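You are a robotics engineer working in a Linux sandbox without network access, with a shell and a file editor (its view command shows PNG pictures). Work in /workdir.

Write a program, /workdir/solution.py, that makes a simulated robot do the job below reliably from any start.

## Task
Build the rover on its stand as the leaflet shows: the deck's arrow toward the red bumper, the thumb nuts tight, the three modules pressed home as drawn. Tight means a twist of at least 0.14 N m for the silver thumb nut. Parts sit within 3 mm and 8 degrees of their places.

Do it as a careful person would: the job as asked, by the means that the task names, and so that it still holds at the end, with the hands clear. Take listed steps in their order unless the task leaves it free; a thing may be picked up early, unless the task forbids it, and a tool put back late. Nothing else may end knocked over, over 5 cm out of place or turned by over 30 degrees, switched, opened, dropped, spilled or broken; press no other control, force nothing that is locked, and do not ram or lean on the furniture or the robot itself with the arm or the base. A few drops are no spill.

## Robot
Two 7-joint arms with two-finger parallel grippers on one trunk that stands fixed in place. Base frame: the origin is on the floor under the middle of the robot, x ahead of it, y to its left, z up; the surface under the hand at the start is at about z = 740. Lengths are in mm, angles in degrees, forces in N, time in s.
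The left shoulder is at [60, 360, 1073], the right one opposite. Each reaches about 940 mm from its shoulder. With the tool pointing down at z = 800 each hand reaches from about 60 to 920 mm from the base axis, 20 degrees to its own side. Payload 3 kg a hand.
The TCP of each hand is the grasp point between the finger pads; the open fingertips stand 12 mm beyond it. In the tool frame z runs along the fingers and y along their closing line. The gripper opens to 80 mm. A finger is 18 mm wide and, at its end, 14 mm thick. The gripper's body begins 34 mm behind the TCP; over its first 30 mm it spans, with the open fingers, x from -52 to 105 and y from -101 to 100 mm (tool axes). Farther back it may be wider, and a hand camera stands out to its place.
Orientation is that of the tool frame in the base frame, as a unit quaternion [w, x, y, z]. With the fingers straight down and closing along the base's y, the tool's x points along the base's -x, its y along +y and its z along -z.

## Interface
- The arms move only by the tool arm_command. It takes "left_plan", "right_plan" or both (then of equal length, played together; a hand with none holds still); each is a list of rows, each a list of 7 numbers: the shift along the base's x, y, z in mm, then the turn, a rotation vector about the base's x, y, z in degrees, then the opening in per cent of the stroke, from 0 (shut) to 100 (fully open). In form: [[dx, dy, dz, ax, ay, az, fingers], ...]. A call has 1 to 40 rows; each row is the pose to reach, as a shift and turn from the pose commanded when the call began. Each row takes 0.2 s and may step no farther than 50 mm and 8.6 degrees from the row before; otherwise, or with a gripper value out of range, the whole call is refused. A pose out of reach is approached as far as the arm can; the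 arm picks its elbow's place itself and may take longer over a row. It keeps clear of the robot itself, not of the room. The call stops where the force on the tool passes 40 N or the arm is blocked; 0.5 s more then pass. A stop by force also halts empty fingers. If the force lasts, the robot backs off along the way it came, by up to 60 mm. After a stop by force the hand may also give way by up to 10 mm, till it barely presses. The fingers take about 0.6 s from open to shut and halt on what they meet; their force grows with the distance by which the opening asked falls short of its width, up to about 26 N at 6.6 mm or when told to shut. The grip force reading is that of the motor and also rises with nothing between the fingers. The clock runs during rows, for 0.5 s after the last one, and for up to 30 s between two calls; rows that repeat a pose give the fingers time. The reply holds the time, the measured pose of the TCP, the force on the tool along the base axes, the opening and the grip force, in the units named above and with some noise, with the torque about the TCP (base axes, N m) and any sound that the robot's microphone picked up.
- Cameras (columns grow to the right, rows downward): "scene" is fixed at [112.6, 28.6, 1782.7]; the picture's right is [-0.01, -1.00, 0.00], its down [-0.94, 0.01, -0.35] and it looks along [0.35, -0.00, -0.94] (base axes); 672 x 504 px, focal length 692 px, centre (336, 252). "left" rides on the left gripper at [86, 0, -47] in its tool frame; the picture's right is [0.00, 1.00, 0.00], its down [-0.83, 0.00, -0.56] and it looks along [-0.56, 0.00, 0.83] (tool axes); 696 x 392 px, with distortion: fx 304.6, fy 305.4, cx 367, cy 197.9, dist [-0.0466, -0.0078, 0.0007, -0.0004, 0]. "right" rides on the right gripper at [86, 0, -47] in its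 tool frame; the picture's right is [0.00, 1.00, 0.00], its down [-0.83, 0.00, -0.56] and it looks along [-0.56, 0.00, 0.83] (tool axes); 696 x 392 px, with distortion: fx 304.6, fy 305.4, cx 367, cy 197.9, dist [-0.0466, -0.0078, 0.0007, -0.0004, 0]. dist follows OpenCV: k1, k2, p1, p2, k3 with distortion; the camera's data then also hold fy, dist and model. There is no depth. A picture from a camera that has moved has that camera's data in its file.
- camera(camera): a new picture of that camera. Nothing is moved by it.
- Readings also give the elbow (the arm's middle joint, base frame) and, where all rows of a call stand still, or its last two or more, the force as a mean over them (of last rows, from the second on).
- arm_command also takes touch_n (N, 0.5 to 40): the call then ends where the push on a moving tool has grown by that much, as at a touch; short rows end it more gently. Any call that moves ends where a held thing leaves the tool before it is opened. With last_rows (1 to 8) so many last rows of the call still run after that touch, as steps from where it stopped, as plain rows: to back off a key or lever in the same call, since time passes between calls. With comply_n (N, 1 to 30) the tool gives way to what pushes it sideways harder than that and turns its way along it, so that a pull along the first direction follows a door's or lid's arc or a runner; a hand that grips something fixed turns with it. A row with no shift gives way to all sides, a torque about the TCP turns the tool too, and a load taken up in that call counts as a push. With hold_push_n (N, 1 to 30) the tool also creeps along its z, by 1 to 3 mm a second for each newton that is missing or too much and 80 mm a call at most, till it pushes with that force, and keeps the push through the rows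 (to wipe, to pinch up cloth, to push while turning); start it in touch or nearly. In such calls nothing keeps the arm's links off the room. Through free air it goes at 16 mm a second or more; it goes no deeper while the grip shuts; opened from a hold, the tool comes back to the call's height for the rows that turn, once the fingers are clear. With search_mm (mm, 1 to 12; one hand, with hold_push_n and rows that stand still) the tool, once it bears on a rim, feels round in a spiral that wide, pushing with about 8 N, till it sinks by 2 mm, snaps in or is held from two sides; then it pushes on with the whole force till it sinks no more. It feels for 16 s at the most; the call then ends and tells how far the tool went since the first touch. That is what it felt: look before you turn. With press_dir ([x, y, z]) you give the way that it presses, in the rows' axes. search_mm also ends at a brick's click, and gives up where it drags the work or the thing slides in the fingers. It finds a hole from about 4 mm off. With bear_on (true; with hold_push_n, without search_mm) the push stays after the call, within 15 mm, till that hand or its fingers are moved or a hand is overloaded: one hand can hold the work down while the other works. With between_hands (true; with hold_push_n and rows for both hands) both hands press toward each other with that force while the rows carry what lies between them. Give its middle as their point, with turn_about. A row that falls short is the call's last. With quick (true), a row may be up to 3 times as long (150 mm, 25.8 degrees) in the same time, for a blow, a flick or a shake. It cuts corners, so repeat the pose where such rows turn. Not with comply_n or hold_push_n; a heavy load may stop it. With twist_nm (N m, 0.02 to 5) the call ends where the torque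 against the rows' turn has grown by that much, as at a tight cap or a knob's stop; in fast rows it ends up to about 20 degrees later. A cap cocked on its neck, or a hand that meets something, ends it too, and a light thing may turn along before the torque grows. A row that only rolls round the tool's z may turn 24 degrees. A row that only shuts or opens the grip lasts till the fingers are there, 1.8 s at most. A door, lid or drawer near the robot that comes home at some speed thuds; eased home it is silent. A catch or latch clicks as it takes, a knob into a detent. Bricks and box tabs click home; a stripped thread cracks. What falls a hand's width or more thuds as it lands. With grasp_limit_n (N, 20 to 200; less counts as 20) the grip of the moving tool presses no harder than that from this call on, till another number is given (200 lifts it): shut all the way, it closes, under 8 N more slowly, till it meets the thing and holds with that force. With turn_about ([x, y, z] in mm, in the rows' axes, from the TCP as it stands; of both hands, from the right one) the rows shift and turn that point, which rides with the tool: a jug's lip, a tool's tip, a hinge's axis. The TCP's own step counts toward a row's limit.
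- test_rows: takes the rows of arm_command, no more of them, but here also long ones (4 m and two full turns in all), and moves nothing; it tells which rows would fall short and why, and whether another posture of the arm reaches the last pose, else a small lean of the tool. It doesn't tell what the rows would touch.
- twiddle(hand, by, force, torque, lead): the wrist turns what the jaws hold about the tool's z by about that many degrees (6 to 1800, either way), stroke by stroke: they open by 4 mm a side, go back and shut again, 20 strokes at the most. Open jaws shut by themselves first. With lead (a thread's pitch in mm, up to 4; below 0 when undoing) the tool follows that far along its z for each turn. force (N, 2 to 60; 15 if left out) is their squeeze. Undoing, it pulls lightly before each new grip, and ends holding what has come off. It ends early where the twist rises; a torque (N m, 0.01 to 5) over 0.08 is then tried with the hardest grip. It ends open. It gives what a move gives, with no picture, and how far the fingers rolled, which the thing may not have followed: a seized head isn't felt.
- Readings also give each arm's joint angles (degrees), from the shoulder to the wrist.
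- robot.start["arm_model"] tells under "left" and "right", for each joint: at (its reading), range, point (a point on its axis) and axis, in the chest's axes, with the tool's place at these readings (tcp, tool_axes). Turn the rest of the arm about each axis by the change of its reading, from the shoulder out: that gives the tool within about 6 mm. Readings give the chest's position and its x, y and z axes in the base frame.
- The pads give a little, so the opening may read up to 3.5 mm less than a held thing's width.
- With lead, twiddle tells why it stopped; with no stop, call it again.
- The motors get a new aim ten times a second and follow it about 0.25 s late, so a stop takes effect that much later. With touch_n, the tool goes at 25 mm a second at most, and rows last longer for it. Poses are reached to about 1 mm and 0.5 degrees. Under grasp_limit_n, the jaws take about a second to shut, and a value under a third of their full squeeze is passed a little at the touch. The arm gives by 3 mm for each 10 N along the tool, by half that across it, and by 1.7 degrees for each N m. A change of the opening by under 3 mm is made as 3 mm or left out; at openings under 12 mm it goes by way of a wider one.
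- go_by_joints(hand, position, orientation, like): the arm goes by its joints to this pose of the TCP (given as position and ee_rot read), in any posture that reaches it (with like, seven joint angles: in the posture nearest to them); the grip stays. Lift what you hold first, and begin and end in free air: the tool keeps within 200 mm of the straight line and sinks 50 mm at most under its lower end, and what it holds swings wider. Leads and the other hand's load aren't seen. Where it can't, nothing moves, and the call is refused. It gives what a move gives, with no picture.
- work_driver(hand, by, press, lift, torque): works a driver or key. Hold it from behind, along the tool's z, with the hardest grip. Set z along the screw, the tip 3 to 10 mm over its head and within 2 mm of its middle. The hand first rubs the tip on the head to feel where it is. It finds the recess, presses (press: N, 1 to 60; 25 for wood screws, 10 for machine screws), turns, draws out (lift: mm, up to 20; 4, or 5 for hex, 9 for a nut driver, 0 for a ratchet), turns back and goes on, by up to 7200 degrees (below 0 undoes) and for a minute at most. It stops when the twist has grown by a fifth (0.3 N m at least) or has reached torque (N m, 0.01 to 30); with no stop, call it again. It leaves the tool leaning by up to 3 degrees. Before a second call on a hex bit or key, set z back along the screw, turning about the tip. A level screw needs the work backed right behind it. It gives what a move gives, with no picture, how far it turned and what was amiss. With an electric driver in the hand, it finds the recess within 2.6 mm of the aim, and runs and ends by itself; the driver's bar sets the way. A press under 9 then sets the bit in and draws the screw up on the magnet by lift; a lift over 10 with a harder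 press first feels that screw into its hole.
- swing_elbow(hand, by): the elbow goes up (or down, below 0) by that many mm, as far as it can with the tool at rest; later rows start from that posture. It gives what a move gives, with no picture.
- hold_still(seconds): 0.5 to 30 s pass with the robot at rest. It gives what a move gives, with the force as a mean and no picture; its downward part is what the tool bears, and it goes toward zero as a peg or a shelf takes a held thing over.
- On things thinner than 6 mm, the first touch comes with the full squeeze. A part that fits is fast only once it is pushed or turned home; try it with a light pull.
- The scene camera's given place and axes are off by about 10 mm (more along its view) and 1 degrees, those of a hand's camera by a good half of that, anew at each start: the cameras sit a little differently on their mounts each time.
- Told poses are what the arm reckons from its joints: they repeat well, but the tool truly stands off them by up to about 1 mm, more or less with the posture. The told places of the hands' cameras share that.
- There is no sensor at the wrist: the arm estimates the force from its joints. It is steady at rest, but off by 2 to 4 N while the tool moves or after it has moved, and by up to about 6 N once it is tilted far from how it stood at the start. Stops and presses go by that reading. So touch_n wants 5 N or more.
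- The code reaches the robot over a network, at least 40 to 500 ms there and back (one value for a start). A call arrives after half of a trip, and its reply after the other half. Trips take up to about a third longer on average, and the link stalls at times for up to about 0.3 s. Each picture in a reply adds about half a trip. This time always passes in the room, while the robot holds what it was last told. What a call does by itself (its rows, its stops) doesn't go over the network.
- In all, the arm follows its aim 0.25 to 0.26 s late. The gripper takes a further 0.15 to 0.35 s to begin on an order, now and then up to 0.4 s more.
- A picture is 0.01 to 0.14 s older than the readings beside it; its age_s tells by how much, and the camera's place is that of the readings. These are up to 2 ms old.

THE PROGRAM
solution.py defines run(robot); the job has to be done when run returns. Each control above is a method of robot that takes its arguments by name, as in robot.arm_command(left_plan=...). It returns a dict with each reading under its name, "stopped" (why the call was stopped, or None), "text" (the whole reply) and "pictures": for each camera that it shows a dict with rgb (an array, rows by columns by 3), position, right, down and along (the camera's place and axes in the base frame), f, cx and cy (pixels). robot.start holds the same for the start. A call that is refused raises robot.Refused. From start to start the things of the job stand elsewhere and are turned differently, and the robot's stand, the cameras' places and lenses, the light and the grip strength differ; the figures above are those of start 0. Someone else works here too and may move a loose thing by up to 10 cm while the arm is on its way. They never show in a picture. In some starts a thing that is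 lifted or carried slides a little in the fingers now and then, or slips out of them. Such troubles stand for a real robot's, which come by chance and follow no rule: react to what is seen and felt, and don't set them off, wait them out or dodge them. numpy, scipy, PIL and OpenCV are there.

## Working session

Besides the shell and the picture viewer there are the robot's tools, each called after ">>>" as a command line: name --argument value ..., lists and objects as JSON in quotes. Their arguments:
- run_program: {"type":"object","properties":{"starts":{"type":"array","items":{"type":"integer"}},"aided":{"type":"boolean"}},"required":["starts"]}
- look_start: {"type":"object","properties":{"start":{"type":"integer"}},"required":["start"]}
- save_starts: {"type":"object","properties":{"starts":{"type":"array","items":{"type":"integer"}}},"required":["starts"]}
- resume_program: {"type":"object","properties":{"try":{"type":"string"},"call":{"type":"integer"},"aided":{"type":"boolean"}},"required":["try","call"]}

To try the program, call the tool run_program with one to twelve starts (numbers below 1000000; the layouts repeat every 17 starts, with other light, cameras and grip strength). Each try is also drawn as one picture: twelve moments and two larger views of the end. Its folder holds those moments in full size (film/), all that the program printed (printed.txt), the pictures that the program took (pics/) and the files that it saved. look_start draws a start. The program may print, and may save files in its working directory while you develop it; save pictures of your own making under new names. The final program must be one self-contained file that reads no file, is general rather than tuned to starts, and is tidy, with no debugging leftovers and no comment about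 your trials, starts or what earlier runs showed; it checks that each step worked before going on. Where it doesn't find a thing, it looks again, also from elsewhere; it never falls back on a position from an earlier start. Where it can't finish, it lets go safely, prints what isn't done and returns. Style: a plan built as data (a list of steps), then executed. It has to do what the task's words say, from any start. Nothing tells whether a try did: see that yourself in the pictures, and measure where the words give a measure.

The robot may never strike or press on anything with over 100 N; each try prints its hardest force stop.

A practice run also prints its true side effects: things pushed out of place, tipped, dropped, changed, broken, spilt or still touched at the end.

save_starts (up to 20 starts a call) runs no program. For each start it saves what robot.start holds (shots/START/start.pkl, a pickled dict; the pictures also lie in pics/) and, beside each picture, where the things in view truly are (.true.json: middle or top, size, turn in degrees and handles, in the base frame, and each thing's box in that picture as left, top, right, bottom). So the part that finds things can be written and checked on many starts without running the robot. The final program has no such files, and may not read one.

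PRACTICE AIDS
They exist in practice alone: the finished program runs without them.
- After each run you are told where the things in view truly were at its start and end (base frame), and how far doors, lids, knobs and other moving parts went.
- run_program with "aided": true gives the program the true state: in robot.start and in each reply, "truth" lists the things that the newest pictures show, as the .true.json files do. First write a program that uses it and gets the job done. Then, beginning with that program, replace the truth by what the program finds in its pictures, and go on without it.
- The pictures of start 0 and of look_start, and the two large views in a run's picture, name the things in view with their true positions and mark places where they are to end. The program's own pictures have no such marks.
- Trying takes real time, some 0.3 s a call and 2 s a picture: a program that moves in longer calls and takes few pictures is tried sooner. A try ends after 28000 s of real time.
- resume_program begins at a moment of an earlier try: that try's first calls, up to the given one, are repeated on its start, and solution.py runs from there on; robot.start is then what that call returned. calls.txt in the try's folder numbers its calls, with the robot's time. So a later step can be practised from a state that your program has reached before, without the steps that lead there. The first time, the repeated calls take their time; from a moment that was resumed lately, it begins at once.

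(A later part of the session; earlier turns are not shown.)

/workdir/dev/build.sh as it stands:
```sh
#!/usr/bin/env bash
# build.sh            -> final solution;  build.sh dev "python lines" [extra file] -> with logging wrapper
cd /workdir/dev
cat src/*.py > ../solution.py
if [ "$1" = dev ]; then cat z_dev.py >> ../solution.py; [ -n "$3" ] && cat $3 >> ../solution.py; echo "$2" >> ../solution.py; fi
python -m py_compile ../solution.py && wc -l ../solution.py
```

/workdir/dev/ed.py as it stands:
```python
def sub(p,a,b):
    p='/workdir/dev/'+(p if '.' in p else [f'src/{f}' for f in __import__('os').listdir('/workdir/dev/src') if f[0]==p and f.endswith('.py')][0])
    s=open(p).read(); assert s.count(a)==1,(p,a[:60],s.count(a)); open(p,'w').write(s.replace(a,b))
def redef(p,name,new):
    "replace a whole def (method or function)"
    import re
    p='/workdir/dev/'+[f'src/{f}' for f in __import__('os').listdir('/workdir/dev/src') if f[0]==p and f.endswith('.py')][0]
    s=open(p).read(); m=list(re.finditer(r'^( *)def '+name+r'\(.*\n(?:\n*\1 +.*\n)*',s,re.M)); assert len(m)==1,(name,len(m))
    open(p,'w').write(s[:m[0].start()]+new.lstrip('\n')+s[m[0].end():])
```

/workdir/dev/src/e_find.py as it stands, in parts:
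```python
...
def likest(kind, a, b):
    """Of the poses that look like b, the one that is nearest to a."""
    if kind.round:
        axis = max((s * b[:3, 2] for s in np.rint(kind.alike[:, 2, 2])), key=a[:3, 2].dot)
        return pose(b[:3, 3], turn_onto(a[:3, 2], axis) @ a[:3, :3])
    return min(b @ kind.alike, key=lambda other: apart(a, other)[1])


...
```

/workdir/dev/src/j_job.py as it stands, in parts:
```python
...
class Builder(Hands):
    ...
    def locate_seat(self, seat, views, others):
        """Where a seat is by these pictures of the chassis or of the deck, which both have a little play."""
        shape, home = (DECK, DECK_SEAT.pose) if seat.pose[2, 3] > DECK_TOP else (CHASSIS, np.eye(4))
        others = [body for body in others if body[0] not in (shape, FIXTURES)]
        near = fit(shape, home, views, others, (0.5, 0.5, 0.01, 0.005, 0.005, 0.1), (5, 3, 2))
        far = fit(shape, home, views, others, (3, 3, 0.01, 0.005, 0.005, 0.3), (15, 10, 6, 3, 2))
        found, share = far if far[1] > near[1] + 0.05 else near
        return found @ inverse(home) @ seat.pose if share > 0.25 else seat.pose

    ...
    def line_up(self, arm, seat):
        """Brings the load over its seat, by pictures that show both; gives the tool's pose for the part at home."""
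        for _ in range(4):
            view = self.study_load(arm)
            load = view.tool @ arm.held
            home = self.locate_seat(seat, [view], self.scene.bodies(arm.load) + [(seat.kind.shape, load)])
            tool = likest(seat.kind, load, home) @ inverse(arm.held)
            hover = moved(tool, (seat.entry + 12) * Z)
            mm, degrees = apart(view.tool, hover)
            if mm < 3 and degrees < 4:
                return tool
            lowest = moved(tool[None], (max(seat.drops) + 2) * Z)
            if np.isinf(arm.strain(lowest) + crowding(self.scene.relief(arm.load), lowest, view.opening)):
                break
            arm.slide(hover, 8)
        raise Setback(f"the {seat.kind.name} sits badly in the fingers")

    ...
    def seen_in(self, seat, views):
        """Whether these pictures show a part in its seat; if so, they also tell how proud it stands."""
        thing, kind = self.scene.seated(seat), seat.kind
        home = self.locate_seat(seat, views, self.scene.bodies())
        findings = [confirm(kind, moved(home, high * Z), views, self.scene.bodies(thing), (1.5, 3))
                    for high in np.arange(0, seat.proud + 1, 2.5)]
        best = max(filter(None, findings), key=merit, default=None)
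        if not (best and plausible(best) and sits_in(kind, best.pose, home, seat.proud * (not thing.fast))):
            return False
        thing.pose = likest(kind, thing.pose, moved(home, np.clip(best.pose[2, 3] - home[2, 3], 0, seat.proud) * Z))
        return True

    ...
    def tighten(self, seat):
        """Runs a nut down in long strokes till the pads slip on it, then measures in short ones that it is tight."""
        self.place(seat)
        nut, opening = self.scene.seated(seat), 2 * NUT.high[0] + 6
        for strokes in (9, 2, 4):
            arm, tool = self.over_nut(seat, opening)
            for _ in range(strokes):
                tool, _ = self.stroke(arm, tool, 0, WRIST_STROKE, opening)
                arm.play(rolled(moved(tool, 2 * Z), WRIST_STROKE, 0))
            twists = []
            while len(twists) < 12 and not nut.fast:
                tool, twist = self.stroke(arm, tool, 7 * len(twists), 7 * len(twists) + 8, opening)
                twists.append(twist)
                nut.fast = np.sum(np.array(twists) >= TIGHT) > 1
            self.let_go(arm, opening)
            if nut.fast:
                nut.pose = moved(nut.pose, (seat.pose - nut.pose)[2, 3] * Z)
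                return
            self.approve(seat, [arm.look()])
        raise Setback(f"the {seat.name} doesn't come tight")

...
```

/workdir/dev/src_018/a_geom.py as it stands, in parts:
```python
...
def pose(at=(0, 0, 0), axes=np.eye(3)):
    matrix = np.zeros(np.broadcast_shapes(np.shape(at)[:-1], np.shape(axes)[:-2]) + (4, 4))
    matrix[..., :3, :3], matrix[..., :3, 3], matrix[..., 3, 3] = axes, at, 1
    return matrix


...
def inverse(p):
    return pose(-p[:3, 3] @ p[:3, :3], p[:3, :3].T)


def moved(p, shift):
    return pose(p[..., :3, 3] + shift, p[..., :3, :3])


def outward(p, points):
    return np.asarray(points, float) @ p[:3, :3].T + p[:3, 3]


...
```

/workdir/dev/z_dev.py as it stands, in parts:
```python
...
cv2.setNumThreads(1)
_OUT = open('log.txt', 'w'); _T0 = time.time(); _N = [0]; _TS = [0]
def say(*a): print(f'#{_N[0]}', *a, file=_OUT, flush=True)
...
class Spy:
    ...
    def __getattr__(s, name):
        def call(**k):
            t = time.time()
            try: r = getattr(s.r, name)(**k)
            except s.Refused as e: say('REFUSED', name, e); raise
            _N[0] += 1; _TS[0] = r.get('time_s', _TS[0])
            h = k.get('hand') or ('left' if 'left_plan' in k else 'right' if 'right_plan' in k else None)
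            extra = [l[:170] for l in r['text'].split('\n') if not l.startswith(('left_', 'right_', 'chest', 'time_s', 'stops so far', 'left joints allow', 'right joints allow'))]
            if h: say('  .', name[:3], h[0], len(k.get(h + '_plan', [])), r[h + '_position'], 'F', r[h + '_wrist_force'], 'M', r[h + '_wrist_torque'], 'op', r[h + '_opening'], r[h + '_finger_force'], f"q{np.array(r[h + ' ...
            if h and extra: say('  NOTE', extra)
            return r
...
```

```bash
cd /workdir/dev; python - <<'E'
from ed import *
sub('j',"(0.5, 0.5, 0.01, 0.005, 0.005, 0.1)","(0.5, 0.5, 0.4, 0.005, 0.005, 0.1)")
sub('j',"(3, 3, 0.01, 0.005, 0.005, 0.3)","(3, 3, 0.4, 0.005, 0.005, 0.3)")
sub('j',"""            tool = likest(seat.kind, load, home) @ inverse(arm.held)
""","""            tool = likest(seat.kind, load, at_height(home, seat.pose[2, 3])) @ inverse(arm.held)
""")
sub('j',"""        thing.pose = likest(kind, thing.pose, moved(home, np.clip(best.pose[2, 3] - home[2, 3], 0, seat.proud) * Z))
""","""        proud = np.clip(best.pose[2, 3] - home[2, 3], 0, seat.proud)
        thing.pose = likest(kind, thing.pose, at_height(home, seat.pose[2, 3] + proud))
""")
sub('j',"nut.pose = moved(nut.pose, (seat.pose - nut.pose)[2, 3] * Z)","nut.pose = at_height(nut.pose, seat.pose[2, 3])")
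sub('a','''def outward(p, points):''','''def at_height(p, height):
    return moved(p, (height - p[2, 3]) * Z)


def outward(p, points):''')
sub('z_dev.py',"""            _N[0] += 1; _TS""","""            if r.get('truth'): _TR.append((_N[0] + 1, r['truth'])); pickle.dump(_TR, open('truth.pkl', 'wb'))
            _N[0] += 1; _TS""")
sub('z_dev.py',"_N = [0]; _TS","_TR = []; _N = [0]; _TS")
E
bash build.sh dev ''
```

```text
2400 ../solution.py
```

>>> run_program --starts '[13,102,104,105,106,107,109,112,114,116]' --aided true

```text
start 13: the program ran to its end; ended at 1551 s after 1077 calls; force stops 0; side effects: none; picture: runs/024_start13/film.png
truly, at the start (base frame, mm): wheel drive middle [586.0, 91.0, 765.0], turned 79.0 degrees; wheel drive middle [376.0, 195.0, 768.0], turned -119.0 degrees; wheel drive middle [383.0, 86.0, 779.0], turned -132.0 degrees; wheel drive middle [607.0, 197.0, 763.0], turned -84.0 degrees; rover battery middle [333.0, -66.0, 757.0], turned -1.0 degrees; deck spacer middle [318.0, -231.0, 760.0], turned -110.0 degrees; deck spacer middle [625.0, -184.0, 752.0], turned 121.0 degrees; deck spacer middle [435.0, -486.0, 760.0], turned 32.0 degrees; deck spacer middle [385.0, -231.0, 760.0], turned -58.0 degrees; rover deck middle [528.0, -373.0, 781.0], turned -90.0 degrees; silver thumb nut middle [325.0, -143.0, 754.0], turned -155.0 degrees; silver thumb nut middle [351.0, -347.0, 754.0], turned 68.0 degrees; silver thumb nut middle [444.0, -111.0, 754.0], turned -114.0 degrees; silver thumb nut middle [338.0, -471.0, 754.0], turned 86.0 degrees; motor driver middle [627.0, -389.0, 750.0], turned 33.0 degrees; rover controller middle [481.0, -573.0, 746.0], turned -58.0 degrees
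truly, at the end (base frame, mm): wheel drive middle [541.0, -34.0, 793.0], turned 90.0 degrees; wheel drive middle [474.0, -202.0, 793.0], turned -90.0 degrees; wheel drive middle [541.0, -202.0, 793.0], turned 90.0 degrees; wheel drive middle [474.0, -34.0, 793.0], turned -90.0 degrees; deck spacer middle [472.0, -158.0, 794.0], turned 147.0 degrees; deck spacer middle [543.0, -158.0, 794.0], turned -16.0 degrees; rover deck middle [508.0, -118.0, 827.0], turned -89.0 degrees; silver thumb nut middle [472.0, -78.0, 815.0], turned 128.0 degrees; silver thumb nut middle [544.0, -158.0, 815.0], turned -169.0 degrees; silver thumb nut middle [472.0, -158.0, 815.0], turned -8.0 degrees; motor driver middle [507.0, -41.0, 820.0], turned -90.0 degrees; rover controller middle [509.0, -198.0, 817.0], turned -90.0 degrees; range sensor middle [508.0, -120.0, 856.0], turned -90.0 degrees
place the controller: the controller isn't where it was
The rover is built.

start 102: the program ran to its end; ended at 1882 s after 1200 calls; force stops 0; side effects: none; picture: runs/024_start102/film.png
truly, at the start (base frame, mm): wheel drive middle [543.0, 297.0, 768.0], turned -74.0 degrees; wheel drive middle [451.0, 284.0, 768.0], turned -122.0 degrees; wheel drive middle [660.0, 140.0, 763.0], turned -35.0 degrees; wheel drive middle [426.0, 183.0, 768.0], turned 38.0 degrees; rover battery middle [467.0, 25.0, 757.0], turned -18.0 degrees; deck spacer middle [371.0, -132.0, 760.0], turned -82.0 degrees; deck spacer middle [627.0, -137.0, 760.0], turned -90.0 degrees; deck spacer middle [478.0, -243.0, 760.0], turned -12.0 degrees; deck spacer middle [693.0, -419.0, 752.0], turned 33.0 degrees; rover deck middle [578.0, -323.0, 781.0], turned -90.0 degrees; silver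 thumb nut middle [352.0, 108.0, 750.0], turned 91.0 degrees; silver thumb nut middle [405.0, -285.0, 754.0], turned -3.0 degrees; silver thumb nut middle [427.0, -137.0, 754.0], turned -80.0 degrees; silver thumb nut middle [500.0, -105.0, 754.0], turned 88.0 degrees; motor driver middle [493.0, -294.0, 757.0], turned 30.0 degrees; rover controller middle [483.0, -177.0, 754.0], turned -7.0 degrees
truly, at the end (base frame, mm): wheel drive middle [591.0, -153.0, 793.0], turned 90.0 degrees; wheel drive middle [524.0, -153.0, 793.0], turned -90.0 degrees; wheel drive middle [523.0, 16.0, 793.0], turned -90.0 degrees; wheel drive middle [591.0, 15.0, 793.0], turned 91.0 degrees; rover battery middle [557.0, -68.0, 793.0], turned 90.0 degrees; deck spacer middle [521.0, -28.0, 794.0], turned 155.0 degrees; deck spacer middle [593.0, -29.0, 794.0], turned -27.0 degrees; deck spacer middle [521.0, -109.0, 794.0], turned 55.0 degrees; rover deck middle [558.0, -69.0, 827.0], turned -90.0 degrees; silver thumb nut middle [521.0, -109.0, 815.0], turned 51.0 degrees; silver thumb nut middle [521.0, -29.0, 815.0], turned -127.0 degrees; silver thumb nut middle [593.0, -29.0, 815.0], turned -112.0 degrees; silver thumb nut middle [593.0, -109.0, 815.0], turned -144.0 degrees; motor driver middle [558.0, 9.0, 821.0], turned -91.0 degrees; rover controller middle [559.0, -149.0, 818.0], turned -90.0 degrees; range sensor middle [558.0, -71.0, 856.0], turned -92.0 degrees
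place the front left wheel drive: the left hand was stopped on its way
place the front left spacer: the right hand was stopped on its way
The rover is built.

start 104: the program ran to its end; ended at 2034 s after 1106 calls; force stops 0; side effects: none; picture: runs/024_start104/film.png
truly, at the start (base frame, mm): wheel drive middle [288.0, 222.0, 768.0], turned 58.0 degrees; wheel drive middle [422.0, 310.0, 768.0], turned -11.0 degrees; wheel drive middle [352.0, 413.0, 767.0], turned 21.0 degrees; wheel drive middle [547.0, 230.0, 763.0], turned -90.0 degrees; rover battery middle [294.0, 56.0, 757.0], turned 133.0 degrees; deck spacer middle [271.0, -66.0, 760.0], turned -24.0 degrees; deck spacer middle [377.0, -111.0, 760.0], turned 9.0 degrees; deck spacer middle [581.0, -32.0, 752.0], turned -119.0 degrees; deck spacer middle [384.0, -13.0, 760.0], turned -157.0 degrees; rover deck middle [478.0, -223.0, 781.0], turned -90.0 degrees; silver thumb nut middle [535.0, 22.0, 754.0], turned -54.0 degrees; silver thumb nut middle [251.0, 137.0, 750.0], turned 97.0 degrees; silver thumb nut middle [256.0, -141.0, 750.0], turned 95.0 degrees; silver thumb nut middle [300.0, -231.0, 754.0], turned -26.0 degrees; motor driver middle [411.0, -369.0, 750.0], turned 116.0 degrees; rover controller middle [365.0, -218.0, 755.0], turned -144.0 degrees
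truly, at the end (base frame, mm): wheel drive middle [424.0, -52.0, 793.0], turned -90.0 degrees; wheel drive middle [425.0, 116.0, 793.0], turned -90.0 degrees; wheel drive middle [493.0, 115.0, 793.0], turned 90.0 degrees; wheel drive middle [492.0, -52.0, 793.0], turned 90.0 degrees; rover battery middle [458.0, 32.0, 792.0], turned -90.0 degrees; deck spacer middle [494.0, -8.0, 794.0], turned 0.0 degrees; deck spacer middle [494.0, 71.0, 794.0], turned -68.0 degrees; rover deck middle [459.0, 31.0, 827.0], turned -90.0 degrees; silver thumb nut middle [494.0, -9.0, 815.0], turned -120.0 degrees; silver thumb nut middle [422.0, -8.0, 815.0], turned -45.0 degrees; silver thumb nut middle [422.0, 72.0, 815.0], turned 131.0 degrees; silver thumb nut middle [494.0, 71.0, 815.0], turned -111.0 degrees; motor driver middle [459.0, 109.0, 821.0], turned -90.0 degrees; rover controller middle [459.0, -49.0, 818.0], turned -90.0 degrees; range sensor middle [459.0, 29.0, 856.0], turned -91.0 degrees
The rover is built.

start 105: the program ran to its end; ended at 3314 s after 1753 calls; force stops 0; side effects: none; picture: runs/024_start105/film.png
truly, at the start (base frame, mm): wheel drive middle [555.0, 222.0, 781.0], turned -91.0 degrees; wheel drive middle [536.0, 398.0, 768.0], turned -26.0 degrees; wheel drive middle [616.0, 205.0, 773.0], turned 145.0 degrees; wheel drive middle [650.0, 357.0, 768.0], turned -161.0 degrees; rover battery middle [749.0, 265.0, 757.0], turned 57.0 degrees; deck spacer middle [468.0, 168.0, 760.0], turned -83.0 degrees; deck spacer middle [531.0, -244.0, 760.0], turned 66.0 degrees; deck spacer middle [546.0, -298.0, 760.0], turned 132.0 degrees; deck spacer middle [756.0, -20.0, 746.0], turned -84.0 degrees; rover deck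 middle [678.0, -223.0, 781.0], turned -90.0 degrees; silver thumb nut middle [594.0, 5.0, 754.0], turned -16.0 degrees; silver thumb nut middle [555.0, -2.0, 754.0], turned -9.0 degrees; silver thumb nut middle [451.0, -309.0, 750.0], turned -88.0 degrees; silver thumb nut middle [465.0, 92.0, 754.0], turned 42.0 degrees; motor driver middle [740.0, -85.0, 758.0], turned 109.0 degrees; rover controller middle [536.0, -413.0, 746.0], turned 118.0 degrees
truly, at the end (base frame, mm): wheel drive middle [693.0, 116.0, 793.0], turned 90.0 degrees; wheel drive middle [624.0, 116.0, 793.0], turned -90.0 degrees; wheel drive middle [625.0, -52.0, 793.0], turned -90.0 degrees; wheel drive middle [692.0, -52.0, 793.0], turned 90.0 degrees; rover battery middle [658.0, 32.0, 793.0], turned 90.0 degrees; deck spacer middle [622.0, 72.0, 794.0], turned -65.0 degrees; rover deck middle [658.0, 32.0, 827.0], turned -90.0 degrees; silver thumb nut middle [622.0, 72.0, 815.0], turned 3.0 degrees; silver thumb nut middle [694.0, 72.0, 815.0], turned 33.0 degrees; silver thumb nut middle [622.0, -8.0, 815.0], turned 54.0 degrees; silver thumb nut middle [694.0, -8.0, 815.0], turned -35.0 degrees; motor driver middle [659.0, 110.0, 820.0], turned -90.0 degrees; rover controller middle [659.0, -48.0, 817.0], turned -90.0 degrees; range sensor middle [658.0, 30.0, 856.0], turned -90.0 degrees
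make room round the chassis: the left hand was stopped on its way
make room round the chassis: the right hand was stopped on its way
place the front right wheel drive: the wheel drive lies otherwise than it seemed
place the front right wheel drive: the wheel drive lies otherwise than it seemed
place the front right wheel drive: the wheel drive lies otherwise than it seemed
place the front right wheel drive: the wheel drive lies otherwise than it seemed
place the rear left spacer: the left hand was stopped on its way
place the rear left thumb nut: the left hand was stopped on its way
place the rear right thumb nut: the thumb nut isn't where it was
place the controller: the jaws missed the controller
place the controller: the controller lies otherwise than it seemed
place the motor driver: the motor driver lies otherwise than it seemed
place the range sensor: the range sensor lies otherwise than it seemed
place the range sensor: the right hand was stopped on its way
place the range sensor: the range sensor didn't come up
The rover is built.

start 106: the program ran to its end; ended at 2468 s after 1254 calls; force stops 0; side effects: none; picture: runs/024_start106/film.png
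truly, at the start (base frame, mm): wheel drive middle [365.0, 252.0, 768.0], turned -5.0 degrees; wheel drive middle [339.0, 338.0, 768.0], turned 81.0 degrees; wheel drive middle [617.0, 409.0, 763.0], turned -69.0 degrees; wheel drive middle [535.0, 313.0, 771.0], turned 76.0 degrees; rover battery middle [409.0, 128.0, 757.0], turned -46.0 degrees; deck spacer middle [359.0, -20.0, 760.0], turned 176.0 degrees; deck spacer middle [426.0, -169.0, 760.0], turned 53.0 degrees; deck spacer middle [605.0, -27.0, 746.0], turned 93.0 degrees; deck spacer middle [389.0, -186.0, 760.0], turned -161.0 degrees; rover deck middle [528.0, -173.0, 781.0], turned -90.0 degrees; silver thumb nut middle [307.0, 106.0, 750.0], turned -90.0 degrees; silver thumb nut middle [302.0, -19.0, 750.0], turned -90.0 degrees; silver thumb nut middle [306.0, -103.0, 749.0], turned -92.0 degrees; silver thumb nut middle [342.0, -233.0, 754.0], turned -131.0 degrees; motor driver middle [408.0, -237.0, 757.0], turned -60.0 degrees; rover controller middle [388.0, -373.0, 746.0], turned 176.0 degrees
truly, at the end (base frame, mm): wheel drive middle [474.0, 165.0, 793.0], turned -90.0 degrees; wheel drive middle [475.0, -3.0, 793.0], turned -90.0 degrees; wheel drive middle [543.0, -3.0, 793.0], turned 90.0 degrees; wheel drive middle [542.0, 166.0, 793.0], turned 90.0 degrees; deck spacer middle [472.0, 41.0, 794.0], turned -123.0 degrees; deck spacer middle [472.0, 121.0, 794.0], turned 162.0 degrees; rover deck middle [508.0, 82.0, 827.0], turned -90.0 degrees; silver thumb nut middle [472.0, 121.0, 815.0], turned 157.0 degrees; silver thumb nut middle [472.0, 41.0, 815.0], turned 56.0 degrees; silver thumb nut middle [544.0, 121.0, 815.0], turned -87.0 degrees; silver thumb nut middle [544.0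, 41.0, 815.0], turned 113.0 degrees; motor driver middle [508.0, 160.0, 821.0], turned -90.0 degrees; rover controller middle [509.0, 2.0, 817.0], turned -89.0 degrees; range sensor middle [508.0, 80.0, 856.0], turned -90.0 degrees
make room round the chassis: the battery isn't where it was
place the controller: the right hand was stopped on its way
The rover is built.

start 107: the program ran to its end; ended at 3533 s after 2267 calls; force stops 0; side effects: none; picture: runs/024_start107/film.png
truly, at the start (base frame, mm): wheel drive middle [573.0, 289.0, 768.0], turned 59.0 degrees; wheel drive middle [469.0, 164.0, 768.0], turned 134.0 degrees; wheel drive middle [510.0, 34.0, 768.0], turned -141.0 degrees; wheel drive middle [721.0, 130.0, 763.0], turned -77.0 degrees; rover battery middle [430.0, -58.0, 757.0], turned -73.0 degrees; deck spacer middle [420.0, -177.0, 760.0], turned 1.0 degrees; deck spacer middle [504.0, -330.0, 760.0], turned -33.0 degrees; deck spacer middle [527.0, -247.0, 760.0], turned 69.0 degrees; deck spacer middle [626.0, -447.0, 760.0], turned -179.0 degrees; rover deck middle [628.0, -323.0, 781.0], turned -90.0 degrees; silver thumb nut middle [401.0, 151.0, 750.0], turned -86.0 degrees; silver thumb nut middle [417.0, -125.0, 754.0], turned -113.0 degrees; silver thumb nut middle [466.0, -279.0, 754.0], turned -13.0 degrees; silver thumb nut middle [414.0, 106.0, 754.0], turned -169.0 degrees; motor driver middle [555.0, -298.0, 757.0], turned 19.0 degrees; rover controller middle [730.0, -189.0, 746.0], turned -129.0 degrees
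truly, at the end (base frame, mm): wheel drive middle [581.0, 30.0, 801.0], turned -90.0 degrees; wheel drive middle [648.0, 29.0, 801.0], turned 89.0 degrees; wheel drive middle [647.0, -139.0, 801.0], turned 90.0 degrees; wheel drive middle [579.0, -138.0, 801.0], turned -91.0 degrees; rover battery middle [614.0, -54.0, 801.0], turned -91.0 degrees; deck spacer middle [578.0, -14.0, 802.0], turned 143.0 degrees; deck spacer middle [577.0, -94.0, 802.0], turned 146.0 degrees; rover deck middle [614.0, -54.0, 835.0], turned -91.0 degrees; silver thumb nut middle [577.0, -94.0, 823.0], turned 12.0 degrees; silver thumb nut middle [650.0, -15.0, 823.0], turned 167.0 degrees; silver thumb nut middle [649.0, -95.0, 823.0], turned 74.0 degrees; silver thumb nut middle [578.0, -14.0, 823.0], turned 135.0 degrees; motor driver middle [615.0, 24.0, 829.0], turned -90.0 degrees; rover controller middle [613.0, -134.0, 825.0], turned -90.0 degrees; range sensor middle [612.0, -84.0, 828.0], turned -131.0 degrees
place the front left thumb nut: the thumb nut isn't where it was
place the range sensor: the range sensor lies otherwise than it seemed
place the range sensor: the range sensor doesn't sit in its place
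place the range sensor: the range sensor isn't where it was
place the range sensor: no range sensor lies where a hand can take it
place the range sensor: no range sensor lies where a hand can take it
place the range sensor: no range sensor lies where a hand can take it
place the range sensor: no range sensor lies where a hand can take it
place the range sensor: no range sensor lies where a hand can take it
place the range sensor: no range sensor lies where a hand can take it
place the range sensor: no range sensor lies where a hand can take it
Not done: place the range sensor, press the range sensor, check the rover

start 109: the program ran to its end; ended at 2325 s after 1200 calls; force stops 0; side effects: none; picture: runs/024_start109/film.png
truly, at the start (base frame, mm): wheel drive middle [555.0, 222.0, 781.0], turned -90.0 degrees; wheel drive middle [679.0, 395.0, 768.0], turned -109.0 degrees; wheel drive middle [756.0, 197.0, 763.0], turned -88.0 degrees; wheel drive middle [484.0, 349.0, 768.0], turned 90.0 degrees; rover battery middle [484.0, 154.0, 757.0], turned 96.0 degrees; deck spacer middle [488.0, -124.0, 760.0], turned 168.0 degrees; deck spacer middle [762.0, -34.0, 752.0], turned 128.0 degrees; deck spacer middle [601.0, -145.0, 760.0], turned -83.0 degrees; deck spacer middle [728.0, -57.0, 760.0], turned 93.0 degrees; rover deck middle [678.0, -223.0, 781.0], turned -90.0 degrees; silver thumb nut middle [476.0, -70.0, 754.0], turned -63.0 degrees; silver thumb nut middle [481.0, 9.0, 754.0], turned -170.0 degrees; silver thumb nut middle [715.0, 7.0, 754.0], turned -66.0 degrees; silver thumb nut middle [473.0, -270.0, 754.0], turned 151.0 degrees; motor driver middle [574.0, -90.0, 758.0], turned -160.0 degrees; rover controller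 middle [596.0, -250.0, 754.0], turned -179.0 degrees
truly, at the end (base frame, mm): wheel drive middle [693.0, 116.0, 793.0], turned 89.0 degrees; wheel drive middle [691.0, -52.0, 793.0], turned 90.0 degrees; wheel drive middle [624.0, -52.0, 793.0], turned -90.0 degrees; wheel drive middle [625.0, 116.0, 793.0], turned -90.0 degrees; rover battery middle [658.0, 32.0, 792.0], turned 90.0 degrees; deck spacer middle [621.0, -8.0, 794.0], turned -58.0 degrees; deck spacer middle [622.0, 72.0, 794.0], turned -84.0 degrees; rover deck middle [658.0, 32.0, 827.0], turned -90.0 degrees; silver thumb nut middle [622.0, 73.0, 815.0], turned -108.0 degrees; silver thumb nut middle [694.0, 72.0, 815.0], turned -178.0 degrees; silver thumb nut middle [694.0, -8.0, 815.0], turned -97.0 degrees; silver thumb nut middle [622.0, -7.0, 815.0], turned 25.0 degrees; motor driver middle [659.0, 110.0, 821.0], turned -90.0 degrees; rover controller middle [658.0, -48.0, 817.0], turned -90.0 degrees; range sensor middle [658.0, 30.0, 856.0], turned -91.0 degrees
place the range sensor: the range sensor lies otherwise than it seemed
The rover is built.

start 112: the program ran to its end; ended at 2010 s after 1292 calls; force stops 0; side effects: none; picture: runs/024_start112/film.png
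truly, at the start (base frame, mm): wheel drive middle [379.0, 148.0, 768.0], turned 77.0 degrees; wheel drive middle [687.0, 156.0, 765.0], turned -62.0 degrees; wheel drive middle [558.0, 133.0, 768.0], turned -110.0 degrees; wheel drive middle [647.0, 323.0, 763.0], turned -74.0 degrees; rover battery middle [446.0, 12.0, 757.0], turned -78.0 degrees; deck spacer middle [373.0, 42.0, 760.0], turned -154.0 degrees; deck spacer middle [634.0, -114.0, 760.0], turned 69.0 degrees; deck spacer middle [501.0, -202.0, 760.0], turned -169.0 degrees; deck spacer middle [736.0, -298.0, 752.0], turned 60.0 degrees; rover deck middle [578.0, -273.0, 781.0], turned -90.0 degrees; silver thumb nut middle [351.0, -21.0, 750.0], turned 69.0 degrees; silver thumb nut middle [405.0, -301.0, 754.0], turned 150.0 degrees; silver thumb nut middle [355.0, -143.0, 748.0], turned -67.0 degrees; silver thumb nut middle [418.0, -86.0, 754.0], turned 146.0 degrees; motor driver middle [495.0, -452.0, 750.0], turned -18.0 degrees; rover controller middle [507.0, -271.0, 754.0], turned 168.0 degrees
truly, at the end (base frame, mm): wheel drive middle [591.0, -102.0, 793.0], turned 90.0 degrees; wheel drive middle [523.0, -101.0, 793.0], turned -90.0 degrees; wheel drive middle [592.0, 66.0, 793.0], turned 90.0 degrees; wheel drive middle [524.0, 67.0, 793.0], turned -90.0 degrees; deck spacer middle [521.0, 23.0, 794.0], turned 163.0 degrees; rover deck middle [557.0, -18.0, 827.0], turned -90.0 degrees; silver thumb nut middle [521.0, -57.0, 815.0], turned -19.0 degrees; silver thumb nut middle [522.0, 23.0, 815.0], turned -65.0 degrees; silver thumb nut middle [593.0, -58.0, 815.0], turned 93.0 degrees; silver thumb nut middle [594.0, 22.0, 815.0], turned 136.0 degrees; motor driver middle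 [557.0, 60.0, 821.0], turned -90.0 degrees; rover controller middle [558.0, -98.0, 817.0], turned -89.0 degrees; range sensor middle [557.0, -20.0, 857.0], turned -90.0 degrees
place the front left wheel drive: the wheel drive isn't where it was
place the front left wheel drive: the wheel drive isn't where it was
place the range sensor: the range sensor isn't where it was
place the range sensor: the range sensor isn't where it was
The rover is built.

start 114: the program ran to its end; ended at 1914 s after 1131 calls; force stops 0; side effects: none; picture: runs/024_start114/film.png
truly, at the start (base frame, mm): wheel drive middle [419.0, 30.0, 768.0], turned 109.0 degrees; wheel drive middle [538.0, 214.0, 780.0], turned -104.0 degrees; wheel drive middle [587.0, 87.0, 774.0], turned -76.0 degrees; wheel drive middle [630.0, 229.0, 768.0], turned 176.0 degrees; rover battery middle [650.0, 129.0, 756.0], turned -166.0 degrees; deck spacer middle [658.0, -99.0, 746.0], turned -93.0 degrees; deck spacer middle [641.0, -169.0, 760.0], turned 170.0 degrees; deck spacer middle [655.0, -371.0, 746.0], turned -92.0 degrees; deck spacer middle [677.0, -130.0, 752.0], turned -87.0 degrees; rover deck middle [578.0, -323.0, 781.0], turned -90.0 degrees; silver thumb nut middle [376.0, -157.0, 754.0], turned 129.0 degrees; silver thumb nut middle [352.0, 127.0, 750.0], turned 97.0 degrees; silver thumb nut middle [364.0, -336.0, 754.0], turned 12.0 degrees; silver thumb nut middle [366.0, -374.0, 754.0], turned 177.0 degrees; motor driver middle [463.0, -476.0, 750.0], turned -13.0 degrees; rover controller middle [487.0, -224.0, 754.0], turned -108.0 degrees
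truly, at the end (base frame, mm): wheel drive middle [592.0, 16.0, 793.0], turned 90.0 degrees; wheel drive middle [592.0, -152.0, 793.0], turned 90.0 degrees; wheel drive middle [524.0, -153.0, 793.0], turned -90.0 degrees; wheel drive middle [524.0, 16.0, 793.0], turned -90.0 degrees; deck spacer middle [522.0, -29.0, 794.0], turned -33.0 degrees; deck spacer middle [522.0, -109.0, 794.0], turned -107.0 degrees; rover deck middle [558.0, -69.0, 827.0], turned -90.0 degrees; silver thumb nut middle [594.0, -28.0, 815.0], turned 31.0 degrees; silver thumb nut middle [522.0, -108.0, 815.0], turned 51.0 degrees; silver thumb nut middle [594.0, -108.0, 815.0], turned -29.0 degrees; silver thumb nut middle [522.0, -28.0, 815.0], turned -61.0 degrees; motor driver middle [558.0, 9.0, 821.0], turned -90.0 degrees; rover controller middle [559.0, -149.0, 817.0], turned -90.0 degrees; range sensor middle [558.0, -71.0, 856.0], turned -90.0 degrees
The rover is built.

start 116: the program ran to its end; ended at 2298 s after 1248 calls; force stops 0; side effects: none; picture: runs/024_start116/film.png
truly, at the start (base frame, mm): wheel drive middle [402.0, 200.0, 772.0], turned -10.0 degrees; wheel drive middle [287.0, 41.0, 768.0], turned 133.0 degrees; wheel drive middle [531.0, 225.0, 765.0], turned 75.0 degrees; wheel drive middle [421.0, 350.0, 768.0], turned 101.0 degrees; rover battery middle [280.0, 217.0, 757.0], turned -178.0 degrees; deck spacer middle [324.0, -105.0, 760.0], turned -57.0 degrees; deck spacer middle [582.0, -236.0, 752.0], turned -5.0 degrees; deck spacer middle [563.0, -47.0, 752.0], turned -53.0 degrees; deck spacer middle [463.0, -391.0, 752.0], turned -116.0 degrees; rover deck middle [478.0, -223.0, 781.0], turned -90.0 degrees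; silver thumb nut middle [292.0, -165.0, 754.0], turned 108.0 degrees; silver thumb nut middle [539.0, 24.0, 754.0], turned 75.0 degrees; silver thumb nut middle [399.0, 8.0, 754.0], turned -174.0 degrees; silver thumb nut middle [278.0, -277.0, 754.0], turned 126.0 degrees; motor driver middle [351.0, -161.0, 757.0], turned 74.0 degrees; rover controller middle [364.0, -253.0, 758.0], turned -90.0 degrees
truly, at the end (base frame, mm): wheel drive middle [424.0, 115.0, 793.0], turned -89.0 degrees; wheel drive middle [492.0, 116.0, 793.0], turned 90.0 degrees; wheel drive middle [492.0, -53.0, 793.0], turned 90.0 degrees; wheel drive middle [424.0, -53.0, 793.0], turned -90.0 degrees; deck spacer middle [422.0, 72.0, 794.0], turned -88.0 degrees; deck spacer middle [422.0, -8.0, 794.0], turned -171.0 degrees; rover deck middle [458.0, 31.0, 827.0], turned -91.0 degrees; silver thumb nut middle [422.0, 72.0, 815.0], turned 9.0 degrees; silver thumb nut middle [494.0, -8.0, 815.0], turned -72.0 degrees; silver thumb nut middle [494.0, 72.0, 815.0], turned -141.0 degrees; silver thumb nut middle [422.0, -8.0, 815.0], turned 153.0 degrees; motor driver middle [459.0, 109.0, 820.0], turned -90.0 degrees; rover controller middle [458.0, -49.0, 817.0], turned -90.0 degrees; range sensor middle [458.0, 29.0, 856.0], turned -91.0 degrees
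The rover is built.
```

```bash
cd /workdir; ls runs | tail -15; wc -l dev/src/*.py
```

```text
019_start13
020_start13
021_start2
022_start2
023_start13
024_start102
024_start104
024_start105
024_start106
024_start107
024_start109
024_start112
024_start114
024_start116
024_start13
   266 dev/src/a_geom.py
   148 dev/src/b_kit.py
   186 dev/src/c_view.py
    57 dev/src/d_fit.py
   317 dev/src/e_find.py
   208 dev/src/f_arm.py
   301 dev/src/g_plan.py
   115 dev/src/h_scene.py
   235 dev/src/i_hands.py
   473 dev/src/j_job.py
  2306 total
```

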